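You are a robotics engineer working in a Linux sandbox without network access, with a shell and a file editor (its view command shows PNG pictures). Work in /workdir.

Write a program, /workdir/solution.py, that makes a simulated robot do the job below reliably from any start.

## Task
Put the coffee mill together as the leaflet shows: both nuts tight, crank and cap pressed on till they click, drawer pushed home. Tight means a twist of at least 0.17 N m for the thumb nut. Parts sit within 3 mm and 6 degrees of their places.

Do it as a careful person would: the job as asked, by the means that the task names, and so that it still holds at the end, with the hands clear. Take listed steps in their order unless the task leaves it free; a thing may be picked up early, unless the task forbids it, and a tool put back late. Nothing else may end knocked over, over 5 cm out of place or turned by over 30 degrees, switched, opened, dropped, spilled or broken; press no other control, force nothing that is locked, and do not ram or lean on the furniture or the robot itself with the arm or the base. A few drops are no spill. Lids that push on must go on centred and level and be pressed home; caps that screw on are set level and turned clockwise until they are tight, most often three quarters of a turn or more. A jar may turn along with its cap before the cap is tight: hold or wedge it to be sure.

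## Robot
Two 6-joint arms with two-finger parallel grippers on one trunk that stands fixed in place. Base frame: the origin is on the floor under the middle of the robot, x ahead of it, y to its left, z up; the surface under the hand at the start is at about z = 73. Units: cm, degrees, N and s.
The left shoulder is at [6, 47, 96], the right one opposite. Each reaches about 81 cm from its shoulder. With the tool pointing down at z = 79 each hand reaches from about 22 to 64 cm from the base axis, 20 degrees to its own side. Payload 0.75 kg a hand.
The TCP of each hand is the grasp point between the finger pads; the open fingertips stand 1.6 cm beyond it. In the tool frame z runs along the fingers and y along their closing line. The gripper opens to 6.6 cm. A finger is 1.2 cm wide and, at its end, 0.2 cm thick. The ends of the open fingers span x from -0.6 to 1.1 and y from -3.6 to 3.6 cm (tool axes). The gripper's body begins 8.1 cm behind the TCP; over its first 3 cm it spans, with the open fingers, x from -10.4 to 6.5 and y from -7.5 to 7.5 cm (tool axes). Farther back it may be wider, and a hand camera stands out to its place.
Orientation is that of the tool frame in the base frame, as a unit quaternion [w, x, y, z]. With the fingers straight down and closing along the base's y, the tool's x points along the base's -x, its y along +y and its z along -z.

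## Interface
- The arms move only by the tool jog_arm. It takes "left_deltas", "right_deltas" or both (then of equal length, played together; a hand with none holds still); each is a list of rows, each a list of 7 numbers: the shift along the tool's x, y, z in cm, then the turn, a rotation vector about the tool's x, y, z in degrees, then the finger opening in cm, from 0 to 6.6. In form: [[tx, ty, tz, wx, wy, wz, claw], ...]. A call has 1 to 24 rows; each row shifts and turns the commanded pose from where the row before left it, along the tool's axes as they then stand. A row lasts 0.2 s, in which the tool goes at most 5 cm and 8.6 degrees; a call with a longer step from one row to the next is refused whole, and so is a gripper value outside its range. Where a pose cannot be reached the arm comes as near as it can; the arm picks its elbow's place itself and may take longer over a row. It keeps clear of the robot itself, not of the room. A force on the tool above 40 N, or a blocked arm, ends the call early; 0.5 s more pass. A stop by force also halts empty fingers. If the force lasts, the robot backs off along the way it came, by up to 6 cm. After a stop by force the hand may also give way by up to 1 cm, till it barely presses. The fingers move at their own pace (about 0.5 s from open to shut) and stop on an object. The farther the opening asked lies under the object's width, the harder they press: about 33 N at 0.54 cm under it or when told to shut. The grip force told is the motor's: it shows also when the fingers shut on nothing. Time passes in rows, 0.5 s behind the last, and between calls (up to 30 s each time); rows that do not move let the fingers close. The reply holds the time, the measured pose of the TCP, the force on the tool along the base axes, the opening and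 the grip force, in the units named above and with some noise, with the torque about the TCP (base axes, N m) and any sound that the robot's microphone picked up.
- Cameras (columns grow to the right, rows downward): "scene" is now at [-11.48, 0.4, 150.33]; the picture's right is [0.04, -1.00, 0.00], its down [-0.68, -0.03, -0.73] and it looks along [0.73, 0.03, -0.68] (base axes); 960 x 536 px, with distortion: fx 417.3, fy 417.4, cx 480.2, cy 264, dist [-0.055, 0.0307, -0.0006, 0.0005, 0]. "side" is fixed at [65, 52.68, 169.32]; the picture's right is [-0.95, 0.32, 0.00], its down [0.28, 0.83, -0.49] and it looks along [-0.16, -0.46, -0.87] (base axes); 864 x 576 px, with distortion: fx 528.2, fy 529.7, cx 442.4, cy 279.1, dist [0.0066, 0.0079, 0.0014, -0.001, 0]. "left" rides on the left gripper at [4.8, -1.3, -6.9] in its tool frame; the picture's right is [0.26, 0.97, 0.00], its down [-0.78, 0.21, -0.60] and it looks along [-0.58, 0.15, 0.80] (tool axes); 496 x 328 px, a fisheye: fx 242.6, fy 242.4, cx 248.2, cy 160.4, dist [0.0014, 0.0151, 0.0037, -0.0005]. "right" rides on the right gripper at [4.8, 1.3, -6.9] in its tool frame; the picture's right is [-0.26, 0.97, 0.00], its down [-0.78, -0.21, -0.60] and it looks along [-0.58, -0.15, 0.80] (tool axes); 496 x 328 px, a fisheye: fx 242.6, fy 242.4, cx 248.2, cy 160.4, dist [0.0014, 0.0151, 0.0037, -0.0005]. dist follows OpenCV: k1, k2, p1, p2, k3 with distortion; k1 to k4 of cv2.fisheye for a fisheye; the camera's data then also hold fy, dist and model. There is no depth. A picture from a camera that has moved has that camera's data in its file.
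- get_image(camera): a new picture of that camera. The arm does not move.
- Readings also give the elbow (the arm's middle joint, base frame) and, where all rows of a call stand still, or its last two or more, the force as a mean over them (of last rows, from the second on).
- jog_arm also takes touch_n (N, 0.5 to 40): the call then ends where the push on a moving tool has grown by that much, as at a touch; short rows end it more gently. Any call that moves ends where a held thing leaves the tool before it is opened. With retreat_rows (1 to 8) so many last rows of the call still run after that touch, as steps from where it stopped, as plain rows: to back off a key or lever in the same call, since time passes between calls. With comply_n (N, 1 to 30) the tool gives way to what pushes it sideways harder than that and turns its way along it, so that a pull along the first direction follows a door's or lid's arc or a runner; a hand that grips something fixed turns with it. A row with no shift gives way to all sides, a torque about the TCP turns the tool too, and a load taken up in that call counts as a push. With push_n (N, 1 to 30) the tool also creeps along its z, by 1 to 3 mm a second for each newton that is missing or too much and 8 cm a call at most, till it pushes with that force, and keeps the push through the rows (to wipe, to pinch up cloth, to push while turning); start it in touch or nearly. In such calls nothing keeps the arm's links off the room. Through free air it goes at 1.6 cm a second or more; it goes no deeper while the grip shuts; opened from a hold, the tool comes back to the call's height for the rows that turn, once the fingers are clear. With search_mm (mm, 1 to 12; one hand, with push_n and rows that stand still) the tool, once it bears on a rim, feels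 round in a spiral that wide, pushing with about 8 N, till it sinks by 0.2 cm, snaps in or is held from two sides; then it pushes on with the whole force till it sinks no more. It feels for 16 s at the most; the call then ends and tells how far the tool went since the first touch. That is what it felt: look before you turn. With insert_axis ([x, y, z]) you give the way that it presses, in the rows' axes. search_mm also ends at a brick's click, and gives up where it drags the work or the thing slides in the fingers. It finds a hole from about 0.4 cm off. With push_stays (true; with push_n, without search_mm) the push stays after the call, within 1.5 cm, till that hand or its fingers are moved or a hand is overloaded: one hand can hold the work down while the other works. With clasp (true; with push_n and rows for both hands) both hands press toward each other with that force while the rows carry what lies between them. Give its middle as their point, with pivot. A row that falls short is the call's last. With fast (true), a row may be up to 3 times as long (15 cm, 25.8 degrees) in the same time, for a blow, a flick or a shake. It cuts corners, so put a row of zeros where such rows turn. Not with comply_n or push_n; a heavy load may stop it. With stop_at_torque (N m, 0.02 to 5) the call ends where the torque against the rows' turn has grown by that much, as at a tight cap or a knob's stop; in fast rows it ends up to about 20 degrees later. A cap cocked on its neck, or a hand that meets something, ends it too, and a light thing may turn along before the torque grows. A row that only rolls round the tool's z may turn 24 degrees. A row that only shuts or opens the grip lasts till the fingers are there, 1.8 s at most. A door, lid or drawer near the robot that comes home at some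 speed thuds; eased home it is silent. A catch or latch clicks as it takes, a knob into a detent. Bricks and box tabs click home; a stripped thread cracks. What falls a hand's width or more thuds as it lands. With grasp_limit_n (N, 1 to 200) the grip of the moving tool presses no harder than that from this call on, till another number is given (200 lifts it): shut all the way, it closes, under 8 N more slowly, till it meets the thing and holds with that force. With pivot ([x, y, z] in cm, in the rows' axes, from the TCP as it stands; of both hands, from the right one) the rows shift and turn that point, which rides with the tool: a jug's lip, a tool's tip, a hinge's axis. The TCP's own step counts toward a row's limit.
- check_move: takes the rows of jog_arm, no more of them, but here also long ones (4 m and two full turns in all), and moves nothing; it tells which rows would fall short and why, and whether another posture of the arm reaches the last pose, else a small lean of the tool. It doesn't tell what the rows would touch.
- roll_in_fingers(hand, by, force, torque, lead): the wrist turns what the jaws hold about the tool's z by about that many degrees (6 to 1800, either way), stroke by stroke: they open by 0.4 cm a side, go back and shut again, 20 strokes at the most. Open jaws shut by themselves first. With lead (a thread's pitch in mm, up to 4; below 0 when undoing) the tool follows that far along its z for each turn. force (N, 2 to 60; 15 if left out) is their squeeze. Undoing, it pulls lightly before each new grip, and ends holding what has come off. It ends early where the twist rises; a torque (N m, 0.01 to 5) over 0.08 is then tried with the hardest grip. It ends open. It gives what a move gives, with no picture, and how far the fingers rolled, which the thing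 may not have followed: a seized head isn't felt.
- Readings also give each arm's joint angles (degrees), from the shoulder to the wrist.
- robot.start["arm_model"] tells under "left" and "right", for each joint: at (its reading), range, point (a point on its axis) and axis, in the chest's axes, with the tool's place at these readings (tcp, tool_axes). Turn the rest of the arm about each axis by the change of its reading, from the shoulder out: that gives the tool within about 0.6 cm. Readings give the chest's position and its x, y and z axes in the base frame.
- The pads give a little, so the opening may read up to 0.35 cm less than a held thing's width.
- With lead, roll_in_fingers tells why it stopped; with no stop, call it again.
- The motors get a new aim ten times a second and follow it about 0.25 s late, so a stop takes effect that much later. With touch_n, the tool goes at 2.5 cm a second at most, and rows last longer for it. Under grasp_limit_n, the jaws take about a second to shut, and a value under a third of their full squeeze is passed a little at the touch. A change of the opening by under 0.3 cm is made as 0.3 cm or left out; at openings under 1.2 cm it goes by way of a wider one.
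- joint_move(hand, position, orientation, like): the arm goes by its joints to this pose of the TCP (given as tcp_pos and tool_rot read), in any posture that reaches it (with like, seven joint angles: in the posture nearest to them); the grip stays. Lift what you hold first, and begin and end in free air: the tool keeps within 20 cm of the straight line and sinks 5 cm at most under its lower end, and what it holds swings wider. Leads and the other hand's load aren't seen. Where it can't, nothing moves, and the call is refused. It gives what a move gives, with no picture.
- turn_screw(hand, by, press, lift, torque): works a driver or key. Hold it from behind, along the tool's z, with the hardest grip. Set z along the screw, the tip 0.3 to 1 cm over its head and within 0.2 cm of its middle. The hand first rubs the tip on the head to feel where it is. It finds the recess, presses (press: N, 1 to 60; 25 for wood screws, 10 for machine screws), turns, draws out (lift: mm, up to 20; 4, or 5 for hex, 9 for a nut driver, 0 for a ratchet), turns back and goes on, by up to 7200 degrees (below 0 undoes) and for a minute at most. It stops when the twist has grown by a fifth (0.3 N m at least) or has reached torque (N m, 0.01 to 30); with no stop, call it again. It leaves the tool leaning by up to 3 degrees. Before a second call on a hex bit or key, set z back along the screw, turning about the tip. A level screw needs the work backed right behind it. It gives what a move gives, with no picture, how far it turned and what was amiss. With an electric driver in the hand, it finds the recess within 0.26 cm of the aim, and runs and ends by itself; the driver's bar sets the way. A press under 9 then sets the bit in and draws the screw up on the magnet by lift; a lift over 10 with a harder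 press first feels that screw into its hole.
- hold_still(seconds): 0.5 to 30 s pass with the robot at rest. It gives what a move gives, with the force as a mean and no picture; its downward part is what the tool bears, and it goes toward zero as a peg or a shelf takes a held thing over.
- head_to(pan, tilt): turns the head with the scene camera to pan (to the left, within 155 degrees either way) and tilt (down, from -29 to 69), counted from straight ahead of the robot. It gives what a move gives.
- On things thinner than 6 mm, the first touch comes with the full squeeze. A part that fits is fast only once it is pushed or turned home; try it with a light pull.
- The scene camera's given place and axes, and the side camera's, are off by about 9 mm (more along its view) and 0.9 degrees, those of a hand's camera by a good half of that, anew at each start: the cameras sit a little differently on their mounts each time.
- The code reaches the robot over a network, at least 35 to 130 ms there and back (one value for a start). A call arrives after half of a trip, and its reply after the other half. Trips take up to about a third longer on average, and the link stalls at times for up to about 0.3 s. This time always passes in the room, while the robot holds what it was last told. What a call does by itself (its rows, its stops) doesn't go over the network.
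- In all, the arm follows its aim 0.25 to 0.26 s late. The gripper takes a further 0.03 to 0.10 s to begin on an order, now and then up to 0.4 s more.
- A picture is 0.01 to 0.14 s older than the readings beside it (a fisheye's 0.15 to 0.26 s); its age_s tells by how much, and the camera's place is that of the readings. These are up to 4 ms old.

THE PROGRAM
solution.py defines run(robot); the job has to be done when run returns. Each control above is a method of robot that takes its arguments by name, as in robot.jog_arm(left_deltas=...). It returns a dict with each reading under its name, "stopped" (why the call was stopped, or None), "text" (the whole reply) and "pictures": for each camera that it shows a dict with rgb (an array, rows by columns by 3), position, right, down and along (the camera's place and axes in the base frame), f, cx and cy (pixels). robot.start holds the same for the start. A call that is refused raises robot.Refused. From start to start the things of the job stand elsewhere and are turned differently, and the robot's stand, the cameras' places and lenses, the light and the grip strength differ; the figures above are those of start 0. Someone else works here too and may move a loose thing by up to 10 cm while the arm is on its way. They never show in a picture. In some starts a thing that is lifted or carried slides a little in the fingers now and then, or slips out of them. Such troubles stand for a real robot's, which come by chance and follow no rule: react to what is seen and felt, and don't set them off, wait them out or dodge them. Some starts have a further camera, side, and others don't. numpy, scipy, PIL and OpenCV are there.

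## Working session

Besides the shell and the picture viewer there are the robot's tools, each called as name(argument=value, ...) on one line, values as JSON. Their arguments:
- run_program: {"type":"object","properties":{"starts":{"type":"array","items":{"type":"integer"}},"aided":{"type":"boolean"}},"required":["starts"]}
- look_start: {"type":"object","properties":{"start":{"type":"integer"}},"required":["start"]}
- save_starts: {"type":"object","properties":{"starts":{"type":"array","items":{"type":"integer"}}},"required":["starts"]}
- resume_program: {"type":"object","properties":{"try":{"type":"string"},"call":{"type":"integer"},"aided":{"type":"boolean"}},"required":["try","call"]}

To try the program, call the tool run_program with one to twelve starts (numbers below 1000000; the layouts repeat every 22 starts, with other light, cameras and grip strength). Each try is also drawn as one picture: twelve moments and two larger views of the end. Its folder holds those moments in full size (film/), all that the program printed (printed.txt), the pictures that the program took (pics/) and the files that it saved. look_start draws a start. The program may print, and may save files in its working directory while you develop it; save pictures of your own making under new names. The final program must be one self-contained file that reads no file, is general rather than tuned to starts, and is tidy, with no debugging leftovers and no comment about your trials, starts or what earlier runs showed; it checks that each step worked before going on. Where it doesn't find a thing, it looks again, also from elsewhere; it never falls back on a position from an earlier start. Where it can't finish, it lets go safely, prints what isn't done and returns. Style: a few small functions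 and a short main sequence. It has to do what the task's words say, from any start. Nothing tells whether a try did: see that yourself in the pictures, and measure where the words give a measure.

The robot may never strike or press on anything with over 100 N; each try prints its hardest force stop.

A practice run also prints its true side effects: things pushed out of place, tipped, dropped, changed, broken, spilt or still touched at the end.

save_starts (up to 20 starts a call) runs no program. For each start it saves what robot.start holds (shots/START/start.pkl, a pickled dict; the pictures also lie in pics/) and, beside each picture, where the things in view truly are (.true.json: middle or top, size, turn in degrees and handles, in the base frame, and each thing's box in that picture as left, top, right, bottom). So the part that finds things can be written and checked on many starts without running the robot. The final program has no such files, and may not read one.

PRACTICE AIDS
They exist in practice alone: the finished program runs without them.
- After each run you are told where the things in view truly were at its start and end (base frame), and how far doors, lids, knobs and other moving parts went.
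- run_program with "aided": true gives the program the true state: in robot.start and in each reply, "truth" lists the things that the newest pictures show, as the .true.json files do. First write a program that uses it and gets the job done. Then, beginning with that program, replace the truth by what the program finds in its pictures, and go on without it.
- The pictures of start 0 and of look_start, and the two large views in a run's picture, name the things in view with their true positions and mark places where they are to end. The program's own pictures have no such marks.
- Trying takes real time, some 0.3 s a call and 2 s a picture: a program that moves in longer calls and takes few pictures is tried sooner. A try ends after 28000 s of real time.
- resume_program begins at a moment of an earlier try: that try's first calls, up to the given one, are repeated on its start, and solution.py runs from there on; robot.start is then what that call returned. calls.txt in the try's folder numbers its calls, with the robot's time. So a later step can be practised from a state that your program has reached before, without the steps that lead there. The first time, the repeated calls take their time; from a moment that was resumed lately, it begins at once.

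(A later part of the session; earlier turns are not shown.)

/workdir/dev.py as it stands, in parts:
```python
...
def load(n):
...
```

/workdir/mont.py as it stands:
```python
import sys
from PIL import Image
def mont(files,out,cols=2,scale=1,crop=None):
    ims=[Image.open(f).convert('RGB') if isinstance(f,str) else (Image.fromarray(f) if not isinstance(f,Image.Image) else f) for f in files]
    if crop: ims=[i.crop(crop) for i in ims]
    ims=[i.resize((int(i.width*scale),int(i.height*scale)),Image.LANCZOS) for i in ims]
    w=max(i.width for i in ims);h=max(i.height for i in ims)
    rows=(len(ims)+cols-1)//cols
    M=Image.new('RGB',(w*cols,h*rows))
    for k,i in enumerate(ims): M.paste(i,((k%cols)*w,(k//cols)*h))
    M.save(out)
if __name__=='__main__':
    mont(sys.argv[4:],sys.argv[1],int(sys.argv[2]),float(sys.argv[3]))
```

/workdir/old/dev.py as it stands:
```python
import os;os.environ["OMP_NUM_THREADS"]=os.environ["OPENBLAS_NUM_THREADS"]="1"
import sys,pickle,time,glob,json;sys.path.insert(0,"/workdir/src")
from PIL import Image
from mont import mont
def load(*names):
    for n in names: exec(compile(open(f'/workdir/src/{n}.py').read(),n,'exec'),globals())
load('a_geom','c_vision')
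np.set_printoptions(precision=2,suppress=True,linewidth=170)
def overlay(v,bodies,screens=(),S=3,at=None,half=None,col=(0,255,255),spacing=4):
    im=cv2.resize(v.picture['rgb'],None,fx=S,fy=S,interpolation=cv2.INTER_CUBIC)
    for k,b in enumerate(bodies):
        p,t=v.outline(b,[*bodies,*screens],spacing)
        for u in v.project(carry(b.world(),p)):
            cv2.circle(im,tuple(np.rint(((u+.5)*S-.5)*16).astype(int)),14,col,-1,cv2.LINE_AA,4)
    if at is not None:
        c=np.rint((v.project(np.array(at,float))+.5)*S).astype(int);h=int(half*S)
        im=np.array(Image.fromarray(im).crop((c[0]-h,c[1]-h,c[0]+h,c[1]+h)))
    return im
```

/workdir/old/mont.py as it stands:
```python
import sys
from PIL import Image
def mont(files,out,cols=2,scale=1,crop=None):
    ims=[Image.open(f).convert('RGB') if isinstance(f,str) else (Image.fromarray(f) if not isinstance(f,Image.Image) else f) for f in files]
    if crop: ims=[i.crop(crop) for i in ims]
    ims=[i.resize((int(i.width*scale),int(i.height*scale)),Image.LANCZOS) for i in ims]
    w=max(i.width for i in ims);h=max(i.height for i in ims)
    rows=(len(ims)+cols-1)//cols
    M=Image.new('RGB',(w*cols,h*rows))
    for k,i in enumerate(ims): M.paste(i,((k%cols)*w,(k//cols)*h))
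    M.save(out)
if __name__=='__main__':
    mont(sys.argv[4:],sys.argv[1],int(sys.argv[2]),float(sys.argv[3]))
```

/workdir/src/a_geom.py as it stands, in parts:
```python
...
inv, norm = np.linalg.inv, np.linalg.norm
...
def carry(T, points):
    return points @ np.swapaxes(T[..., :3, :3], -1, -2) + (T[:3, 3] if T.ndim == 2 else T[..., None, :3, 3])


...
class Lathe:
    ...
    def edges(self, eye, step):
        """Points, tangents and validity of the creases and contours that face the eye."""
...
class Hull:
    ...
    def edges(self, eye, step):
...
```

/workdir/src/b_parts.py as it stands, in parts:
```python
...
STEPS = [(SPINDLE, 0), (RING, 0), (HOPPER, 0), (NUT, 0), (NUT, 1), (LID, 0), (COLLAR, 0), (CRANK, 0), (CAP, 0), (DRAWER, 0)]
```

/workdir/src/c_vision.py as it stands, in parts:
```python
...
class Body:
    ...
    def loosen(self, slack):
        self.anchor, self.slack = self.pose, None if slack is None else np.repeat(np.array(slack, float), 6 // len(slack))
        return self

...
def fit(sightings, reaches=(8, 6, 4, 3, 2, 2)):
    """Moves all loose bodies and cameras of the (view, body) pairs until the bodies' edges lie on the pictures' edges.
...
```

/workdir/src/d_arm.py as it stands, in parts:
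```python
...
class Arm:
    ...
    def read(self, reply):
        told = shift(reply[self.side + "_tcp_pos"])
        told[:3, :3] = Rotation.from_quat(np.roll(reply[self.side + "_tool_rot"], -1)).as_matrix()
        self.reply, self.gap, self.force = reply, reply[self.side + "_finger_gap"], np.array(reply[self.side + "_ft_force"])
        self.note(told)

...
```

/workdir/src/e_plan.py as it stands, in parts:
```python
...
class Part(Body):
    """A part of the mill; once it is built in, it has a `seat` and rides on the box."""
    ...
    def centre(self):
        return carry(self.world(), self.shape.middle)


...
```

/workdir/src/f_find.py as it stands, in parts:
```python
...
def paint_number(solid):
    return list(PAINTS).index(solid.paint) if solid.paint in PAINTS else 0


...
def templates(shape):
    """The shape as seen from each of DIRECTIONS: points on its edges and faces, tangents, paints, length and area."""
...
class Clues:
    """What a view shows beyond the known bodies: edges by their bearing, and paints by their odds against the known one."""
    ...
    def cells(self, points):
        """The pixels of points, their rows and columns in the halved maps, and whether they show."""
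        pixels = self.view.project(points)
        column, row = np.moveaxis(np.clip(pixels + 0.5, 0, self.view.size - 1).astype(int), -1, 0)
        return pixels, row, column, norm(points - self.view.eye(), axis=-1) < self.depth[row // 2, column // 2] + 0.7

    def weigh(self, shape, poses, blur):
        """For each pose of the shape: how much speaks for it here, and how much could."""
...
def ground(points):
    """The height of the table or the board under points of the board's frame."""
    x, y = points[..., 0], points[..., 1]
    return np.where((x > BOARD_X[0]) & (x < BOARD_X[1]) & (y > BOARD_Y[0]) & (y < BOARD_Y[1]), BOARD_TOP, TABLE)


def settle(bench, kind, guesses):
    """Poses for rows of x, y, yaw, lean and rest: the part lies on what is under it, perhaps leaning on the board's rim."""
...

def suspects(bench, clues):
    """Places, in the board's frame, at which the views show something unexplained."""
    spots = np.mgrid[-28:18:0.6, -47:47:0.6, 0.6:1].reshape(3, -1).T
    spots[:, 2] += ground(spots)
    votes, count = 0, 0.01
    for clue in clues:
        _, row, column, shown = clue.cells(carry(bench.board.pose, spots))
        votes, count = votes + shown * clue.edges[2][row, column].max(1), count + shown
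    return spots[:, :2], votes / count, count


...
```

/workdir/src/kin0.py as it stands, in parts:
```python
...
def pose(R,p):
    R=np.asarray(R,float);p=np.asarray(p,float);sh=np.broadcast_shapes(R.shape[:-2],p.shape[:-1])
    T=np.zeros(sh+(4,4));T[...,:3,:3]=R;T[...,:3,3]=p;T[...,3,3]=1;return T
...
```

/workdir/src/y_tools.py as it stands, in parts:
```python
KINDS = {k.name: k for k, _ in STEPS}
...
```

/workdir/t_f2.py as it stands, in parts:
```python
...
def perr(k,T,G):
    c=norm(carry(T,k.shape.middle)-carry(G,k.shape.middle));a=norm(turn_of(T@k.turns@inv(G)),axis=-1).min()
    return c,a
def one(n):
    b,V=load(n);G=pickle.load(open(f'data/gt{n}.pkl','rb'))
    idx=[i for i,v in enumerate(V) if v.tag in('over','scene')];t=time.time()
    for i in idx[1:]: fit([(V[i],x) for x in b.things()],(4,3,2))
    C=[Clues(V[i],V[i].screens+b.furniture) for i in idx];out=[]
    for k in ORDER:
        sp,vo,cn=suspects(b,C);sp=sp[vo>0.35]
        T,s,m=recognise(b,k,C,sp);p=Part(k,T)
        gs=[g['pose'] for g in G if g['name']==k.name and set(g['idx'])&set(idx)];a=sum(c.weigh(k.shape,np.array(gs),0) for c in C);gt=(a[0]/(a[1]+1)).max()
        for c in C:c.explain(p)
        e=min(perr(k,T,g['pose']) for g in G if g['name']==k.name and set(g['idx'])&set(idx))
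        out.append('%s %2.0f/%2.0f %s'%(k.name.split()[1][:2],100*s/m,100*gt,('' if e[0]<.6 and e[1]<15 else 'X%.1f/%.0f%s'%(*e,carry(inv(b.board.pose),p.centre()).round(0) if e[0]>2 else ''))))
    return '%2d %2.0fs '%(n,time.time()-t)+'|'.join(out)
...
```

```bash
cd /workdir; python3 - <<'E'
p='src/f_find.py';s=open(p).read()
s=s[:s.index('def suspects(')]+'''def suspects(bench, kind, clues):
    """Places, in the board's frame, and how much the views show there that may be a part of this kind."""
    spots = np.mgrid[-28:18:0.6, -47:47:0.6, 0.7:1].reshape(3, -1).T
    spots[:, 2] += ground(spots)
    votes, count, paints = 0, 0.5, [paint_number(solid) for solid in kind.shape.solids]
    for clue in clues:
        _, row, column, shown = clue.cells(carry(bench.board.pose, spots))
        votes += shown * (clue.edges[2][row, column].max(1) + 0.5 * clue.paints[row // 2, column // 2][:, paints].max(1))
        count += shown
    return spots[:, :2], np.maximum(votes / count - 0.15, 1e-4)


def recognise(bench, kind, clues, spots, count):
    """The likeliest poses of a part of this kind with its middle near one of the spots, the best first."""
    def merits(guesses, blur):
        poses = settle(bench, kind, guesses.reshape(-1, 5))
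        score, most = sum(clue.weigh(kind.shape, poses, blur) for clue in clues)
        return (score / (most + 1) ** 0.5).reshape(guesses.shape[:-1])

    draw = bench.random
    guesses = np.c_[spots, draw.uniform(0, 360, count), draw.uniform(-45, 45, count), draw.integers(len(kind.rests), size=count)]
    guesses = guesses[np.argsort(-merits(guesses, 2))]
    guesses = guesses[np.sort(np.unique(guesses // [3, 3, 60, 999, 1] * [1, 1, 1, 0, 1], axis=0, return_index=True)[1])]
    for blur, keep, step in ((2, 60, 0.5), (2, 40, 0.35), (1, 24, 0.25), (1, 16, 0.15), (1, 12, 0.1)):
        trials = guesses[:keep, None] + draw.normal(0, step, (30, 5)) * [1, 1, 50 / kind.shape.radius, 20, 0] * np.sign(np.arange(30))[:, None]
        merit = merits(trials, blur)
        guesses = trials[np.arange(len(trials)), merit.argmax(1)][np.argsort(-merit.max(1))]
    return settle(bench, kind, guesses)
'''
open(p,'w').write(s)
s=open('t_f2.py').read()
s=s.replace("sp,vo,cn=suspects(b,C);sp=sp[vo>0.35]","sp,w=suspects(b,k,C);N=int(1500*k.shape.radius);sp=b.random.choice(sp,N,p=w/w.sum())")
s=s.replace("T,s,m=recognise(b,k,C,sp);p=Part(k,T)","Ts=recognise(b,k,C,sp,N);T=Ts[0];p=Part(k,T);s,m=sum(c.weigh(k.shape,Ts[:1],1) for c in C)[:,0]").replace("np.array(gs),0)","np.array(gs),1)")
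open('t_f2.py','w').write(s)
E
python3 t_f2.py
```

```text
templates 2.1001718044281006
 0 12s ho 74/71 |dr 54/53 |li 73/63 |ri 55/54 |nu 77/73 |nu 74/69 |ca 51/41 X0.3/169|co 74/66 |sp 36/32 |cr 30/38 X0.9/16
 1 13s ho 76/70 |dr 59/59 |li 49/43 |ri 57/48 |nu 74/66 |nu 50/44 |ca 67/58 |co 56/43 |sp 38/30 |cr 28/27 
 2 12s ho 76/69 |dr 56/55 |li 75/60 |ri 75/65 |nu 76/69 |nu 70/61 |ca 75/62 |co 63/56 |sp 23/17 |cr 37/30 
 3 12s ho 71/67 |dr 54/54 |li 62/55 |ri 58/55 |nu 75/70 |nu 79/70 |ca 79/74 |co 47/40 |sp 33/29 |cr 37/37 
 4 13s ho 74/67 |dr 59/58 |li 67/60 |ri 68/64 |nu 70/63 |nu 69/63 |ca 73/65 |co 64/56 |sp 32/27 |cr 34/32 
 5 12s ho 66/61 |dr 51/51 |li 70/65 |ri 52/46 |nu 77/71 |nu 70/62 |ca 39/29 |co 54/48 |sp 54/48 |cr 39/38 
 6 12s ho 75/69 |dr 49/48 |li 69/54 |ri 63/58 |nu 65/60 |nu 60/51 |ca 71/66 |co 54/50 |sp 35/28 |cr 49/49 
 7 13s ho 71/65 |dr 49/45 |li 36/35 X0.3/175|ri 66/63 |nu 54/44 |nu 50/42 |ca 63/55 |co 65/48 |sp 43/39 |cr 44/41 
 8 12s ho 72/68 |dr 55/56 |li 60/64 X0.2/180|ri 46/39 |nu 53/53 |nu 44/46 X0.1/152|ca 70/65 |co 69/59 |sp 47/43 |cr 42/43 
 9 13s ho 73/71 |dr 45/45 |li 57/46 |ri 67/61 |nu 55/57 X0.2/179|nu 40/38 X0.2/174|ca 70/59 |co 57/44 |sp 34/31 |cr 33/36 
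10 10s ho 68/65 |dr 56/56 |li 68/55 |ri 72/66 |nu 64/60 |nu 32/38 X0.3/139|ca 66/62 |co 55/49 |sp 51/45 |cr 40/39 
11 12s ho 71/68 |dr 53/52 |li 68/57 |ri 52/44 |nu 73/67 |nu 74/64 |ca 72/66 |co 56/51 |sp 37/32 |cr 39/37 
12 11s ho 76/72 |dr 55/52 |li 73/64 |ri 72/63 |nu 70/67 |nu 62/67 X0.3/180|ca 64/58 |co 63/59 |sp 46/40 |cr 38/35 
13 11s ho 61/60 |dr 50/50 |li 69/64 |ri 70/58 |nu 44/46 X0.1/179|nu 52/46 |ca 63/61 |co 46/46 |sp 40/36 |cr 31/29 
14 11s ho 73/66 |dr 50/46 |li 54/51 X0.3/178|ri 74/71 |nu 69/64 |nu 34/37 X6.7/180[ -9. -12.   1.]|ca 44/ 0 X29.8/179[ 10. -35.   1.]|co 62/55 |sp 45/37 |cr 37/36 
15 11s ho 76/74 |dr 54/53 |li 47/40 |ri 71/62 |nu 73/70 |nu 58/52 |ca 73/68 |co 62/57 |sp 47/44 |cr 35/33 
16 11s ho 72/67 |dr 53/53 |li 73/69 |ri 65/61 |nu 48/49 X0.1/153|nu 53/47 |ca 41/34 |co 71/58 |sp 46/40 |cr 37/37 
17 11s ho 71/68 |dr 52/52 |li 70/62 |ri 69/63 |nu 75/73 |nu 72/70 |ca 70/62 |co 62/51 |sp 40/31 |cr 32/30 
18 11s ho 76/75 |dr 53/52 |li 82/75 |ri 72/65 |nu 77/75 |nu 71/67 |ca 42/38 |co 63/55 |sp 41/34 |cr 43/41 
19 12s ho 76/71 |dr 48/45 |li 71/62 |ri 60/58 |nu 74/72 |nu 52/39 |ca 74/70 |co 59/55 |sp 38/34 |cr 28/30 
20 13s ho 79/72 |dr 42/40 |li 79/73 |ri 66/60 |nu 50/52 X0.1/171|nu 48/42 |ca 63/52 |co 73/67 |sp 43/33 |cr 40/38 
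21 13s ho 75/71 |dr 44/43 |li 68/67 |ri 74/70 |nu 75/69 |nu 32/38 X21.2/180[-13.  -4.   1.]|ca 43/ 0 X37.3/165[ 10. -34.   1.]|co 36/31 |sp 43/41 |cr 41/40 
```

```bash
cd /workdir; cat > t_f4.py <<'E'
from dev import *
from t_f2 import perr
def one(n):
    b,V=load(n);G=pickle.load(open(f'data/gt{n}.pkl','rb'));out=[];R=[]
    cl=[i for i,v in enumerate(V) if v.tag=='close']
    for tgt in {tuple(V[i].r['target']) for i in cl}:
        idx=[i for i in cl if tuple(V[i].r['target'])==tgt];k=KINDS[V[idx[0]].r['name']]
        gs=[g for g in G if g['name']==k.name and set(idx)<=set(g['idx']) and norm(carry(g['pose'],k.shape.middle)-tgt)<1.5]
        if not gs: continue
        g=gs[0];others=[Part(KINDS[h['name']],h['pose']) for h in G if h is not g and set(idx)<=set(h['idx'])]
        t=time.time();vs=[V[i] for i in idx]
        for v in vs: v.screens=v.screens+others
        C=[Clues(v,v.screens+b.furniture) for v in vs]
        N=int(600*k.shape.radius);sp=carry(inv(b.board.pose),np.array(tgt))[:2]+b.random.normal(0,.3,2)+b.random.normal(0,.5,(N,2))
        Ts=recognise(b,k,C,sp,N);cand=[]
        for T in Ts:
            if all(perr(k,T,U)[1]>20 for U in cand): cand.append(T)
        res=[];p=Part(k,Ts[0]);st=[v.camera.parent.pose for v in vs]
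        for T in cand[:4]:
            for v,s in zip(vs,st): v.camera.parent.pose=s
            p.pose=T;p.loosen((.5,8));s=fit([(v,p) for v in vs],(5,4,3,2,2));w=[sum(c.weigh(k.shape,p.pose[None],bl) for c in C)[:,0] for bl in (0,1)]
            res.append((s,p.points,w[0][0],w[1][0],w[1][1],*perr(k,p.pose,g['pose']),*perr(k,p.pose,T)))
        R.append((n,k.name,g['t']['tilt'],g['sup'],np.array(res),time.time()-t))
    return R
if __name__=='__main__':
    [templates(k.shape) for k,_ in STEPS]
    from multiprocessing import Pool
    with Pool(2) as P: R=sum(P.map(one,[int(a) for a in sys.argv[1:]] or range(22),1),[])
    pickle.dump(R,open('/tmp/f4.pkl','wb'));print(len(R),np.mean([r[-1] for r in R]))
    crit={'first':lambda r:-np.arange(len(r)),'sup':lambda r:r[:,0],'cnt':lambda r:(r[:,0]-.4)*r[:,1],'w0':lambda r:r[:,2],'w1':lambda r:r[:,3],'sup+w':lambda r:r[:,0]+r[:,3]/r[:,4].mean()}
    for nm,f in crit.items():
        bad=[(r[0],r[1].split()[1],r[2],r[4][f(r[4]).argmax()][5:7].round(1).tolist()) for r in R if (r[4][f(r[4]).argmax()][5:7]>[.35,10]).any()]
        print(nm,len(bad),bad[:14])
E
python3 t_f4.py
```

```text
213 0.5866468266142366
first 6 [(0, 'cap', 90, [0.3, 176.1]), (0, 'crank', 85, [0.5, 20.0]), (1, 'crank', 86, [0.6, 7.1]), (2, 'ring', 0, [0.3, 177.5]), (10, 'drawer', 14, [0.5, 5.5]), (19, 'nut', 90, [0.2, 177.0])]
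sup 5 [(0, 'cap', 90, [0.3, 176.1]), (0, 'crank', 85, [0.5, 20.0]), (1, 'crank', 86, [0.6, 7.1]), (10, 'drawer', 14, [2.3, 179.7]), (19, 'nut', 90, [0.2, 177.0])]
cnt 5 [(0, 'cap', 90, [0.3, 176.1]), (0, 'crank', 85, [0.5, 20.0]), (1, 'crank', 86, [0.6, 7.1]), (10, 'drawer', 14, [2.3, 179.7]), (19, 'nut', 90, [0.2, 177.0])]
w0 5 [(0, 'cap', 90, [0.3, 176.1]), (0, 'crank', 85, [0.5, 20.0]), (1, 'crank', 86, [0.6, 7.1]), (10, 'drawer', 14, [0.5, 5.5]), (19, 'nut', 90, [0.2, 177.0])]
w1 5 [(0, 'cap', 90, [0.3, 176.1]), (0, 'crank', 85, [0.5, 20.0]), (1, 'crank', 86, [0.6, 7.1]), (10, 'drawer', 14, [0.5, 5.5]), (19, 'nut', 90, [0.2, 177.0])]
sup+w 5 [(0, 'cap', 90, [0.3, 176.1]), (0, 'crank', 85, [0.5, 20.0]), (1, 'crank', 86, [0.6, 7.1]), (10, 'drawer', 14, [0.5, 5.5]), (19, 'nut', 90, [0.2, 177.0])]
```

```bash
cd /workdir; cat > t_f5.py <<'E'
from dev import *
R=pickle.load(open('/tmp/f4.pkl','rb'))
for r in R:
    i=(r[4][:,0]+r[4][:,3]/r[4][:,4].mean()).argmax()
    if (r[4][i][5:7]>[.25,7]).any(): print(r[:4]);print(r[4])
import collections
D=collections.defaultdict(list)
for r in R:
    a=r[4];m=a[:,0]+a[:,3]/a[:,4].mean();i=m.argmax();D[r[1]].append((a[i,0],a[i,3]/a[i,4],a[i,4],m[i]-np.sort(m)[-2] if len(m)>1 else 1))
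for k,v in D.items(): print(k,np.min(v,0),np.median(v,0))
rows=[]
for n,name in ((0,'spindle cap'),(0,'mill crank'),(1,'mill crank'),(19,'thumb nut'),(10,'grounds drawer')):
    b,V=load(n);G=pickle.load(open(f'data/gt{n}.pkl','rb'))
    g=max([g for g in G if g['name']==name],key=lambda g:(g['t']['tilt'],max(g['idx'])));p=Part(KINDS[name],g['pose'])
    vs=sorted([v for v in V if v.tag=='close' and v.r['name']==name],key=lambda v:norm(v.r['target']-p.centre()))[:2]
    h=45 if p.shape.radius<2 else 90
    rows.append(np.concatenate([overlay(v,bs,360//(2*h),p.centre(),h) for v in vs for bs in ([],[p])],1))
Image.fromarray(np.concatenate(rows)).save('/tmp/cl.png')
E
python3 t_f5.py
```

```text
(0, 'spindle cap', 90, np.float64(0.6606045580488524))
[[  0.75 111.    13.25  17.18  24.97   0.32 176.14   0.04   4.65]
 [  0.64 102.    10.63  14.66  23.54   0.04   0.77   0.07   3.59]
 [  0.44 127.     6.56  11.85  27.64   0.27  95.31   0.07   4.54]
 [  0.56  96.     9.66  13.04  23.06   0.17  21.99   0.07   9.38]]
(0, 'mill crank', 85, np.float64(0.5853970287131168))
[[  0.37 303.    14.23  31.21  88.95   0.55  19.97   0.15   4.92]
 [  0.23 359.    -8.12   4.78  89.16   0.74  60.56   0.09   2.49]
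 [  0.23 381.    -0.86  10.29  93.44   1.7   85.75   0.05   1.25]
 [  0.24 330.     1.67  11.15  89.23   0.61 161.41   0.22   2.34]]
(1, 'mill crank', 86, np.float64(0.47146295178339703))
[[  0.4  360.     4.14  21.79  88.16   0.6    7.1    0.25   6.85]
 [  0.2  341.   -12.07  -1.42  83.84   1.18 167.74   0.23   4.72]
 [  0.22 362.    -9.46   5.37  97.83   0.93   8.38   0.3    3.49]
 [  0.34 300.    -8.11   7.36  88.96   2.99 179.87   0.31   5.02]]
(10, 'grounds drawer', 14, np.float64(0.6116583915567884))
[[  0.39 983.    99.02 155.05 341.27   0.47   5.54   0.24   2.16]
 [  0.35 937.    76.02 136.57 344.35   0.08  12.4    0.18   4.2 ]
 [  0.43 934.    70.27 105.06 341.6    2.26 179.74   0.11   1.74]
 [  0.2  817.    41.01  74.45 296.68   1.64 165.6    0.09   1.61]]
(14, 'mill crank', 85, np.float64(0.557561695314685))
[[  0.61 337.    34.02  49.2   92.55   0.09   7.94   0.34   1.2 ]
 [  0.36 319.    10.49  21.24  94.08   0.2  179.65   0.48   9.78]
 [  0.28 331.     3.35  17.64  94.82   0.25  89.11   0.27   4.17]]
(19, 'thumb nut', 90, np.float64(0.4603818935161093))
[[  0.7  172.    17.07  25.27  39.07   0.16 176.97   0.06   3.44]
 [  0.66 137.    13.28  18.61  33.37   0.36   2.86   0.12   1.67]
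 [  0.4  119.     7.15  12.3   33.02   0.56  81.61   0.08   6.23]
 [  0.35 175.     3.92  12.66  42.26   0.48  92.42   0.14   7.82]]
grounds drawer [  0.39   0.44 261.16   0.1 ] [  0.58   0.53 306.9    0.47]
thumb nut [ 0.7   0.65 29.51  0.22] [ 0.83  0.83 33.02  1.  ]
hopper lid [ 0.81  0.68 87.9   0.4 ] [ 0.85  0.83 93.25  1.  ]
burr spindle [ 0.56  0.34 67.45  1.  ] [ 0.73  0.52 68.78  1.  ]
setting collar [ 0.59  0.59 45.03  0.54] [ 0.73  0.74 50.48  1.  ]
burr ring [ 0.68  0.61 80.    0.3 ] [ 0.76  0.76 87.27  1.  ]
bean hopper [  0.66   0.65 184.69   0.54] [  0.76   0.76 217.75   0.65]
spindle cap [ 0.61  0.54 22.18  0.11] [ 0.82  0.8  22.35  1.  ]
mill crank [ 0.37  0.25 88.16  0.22] [ 0.58  0.43 93.05  0.5 ]
```

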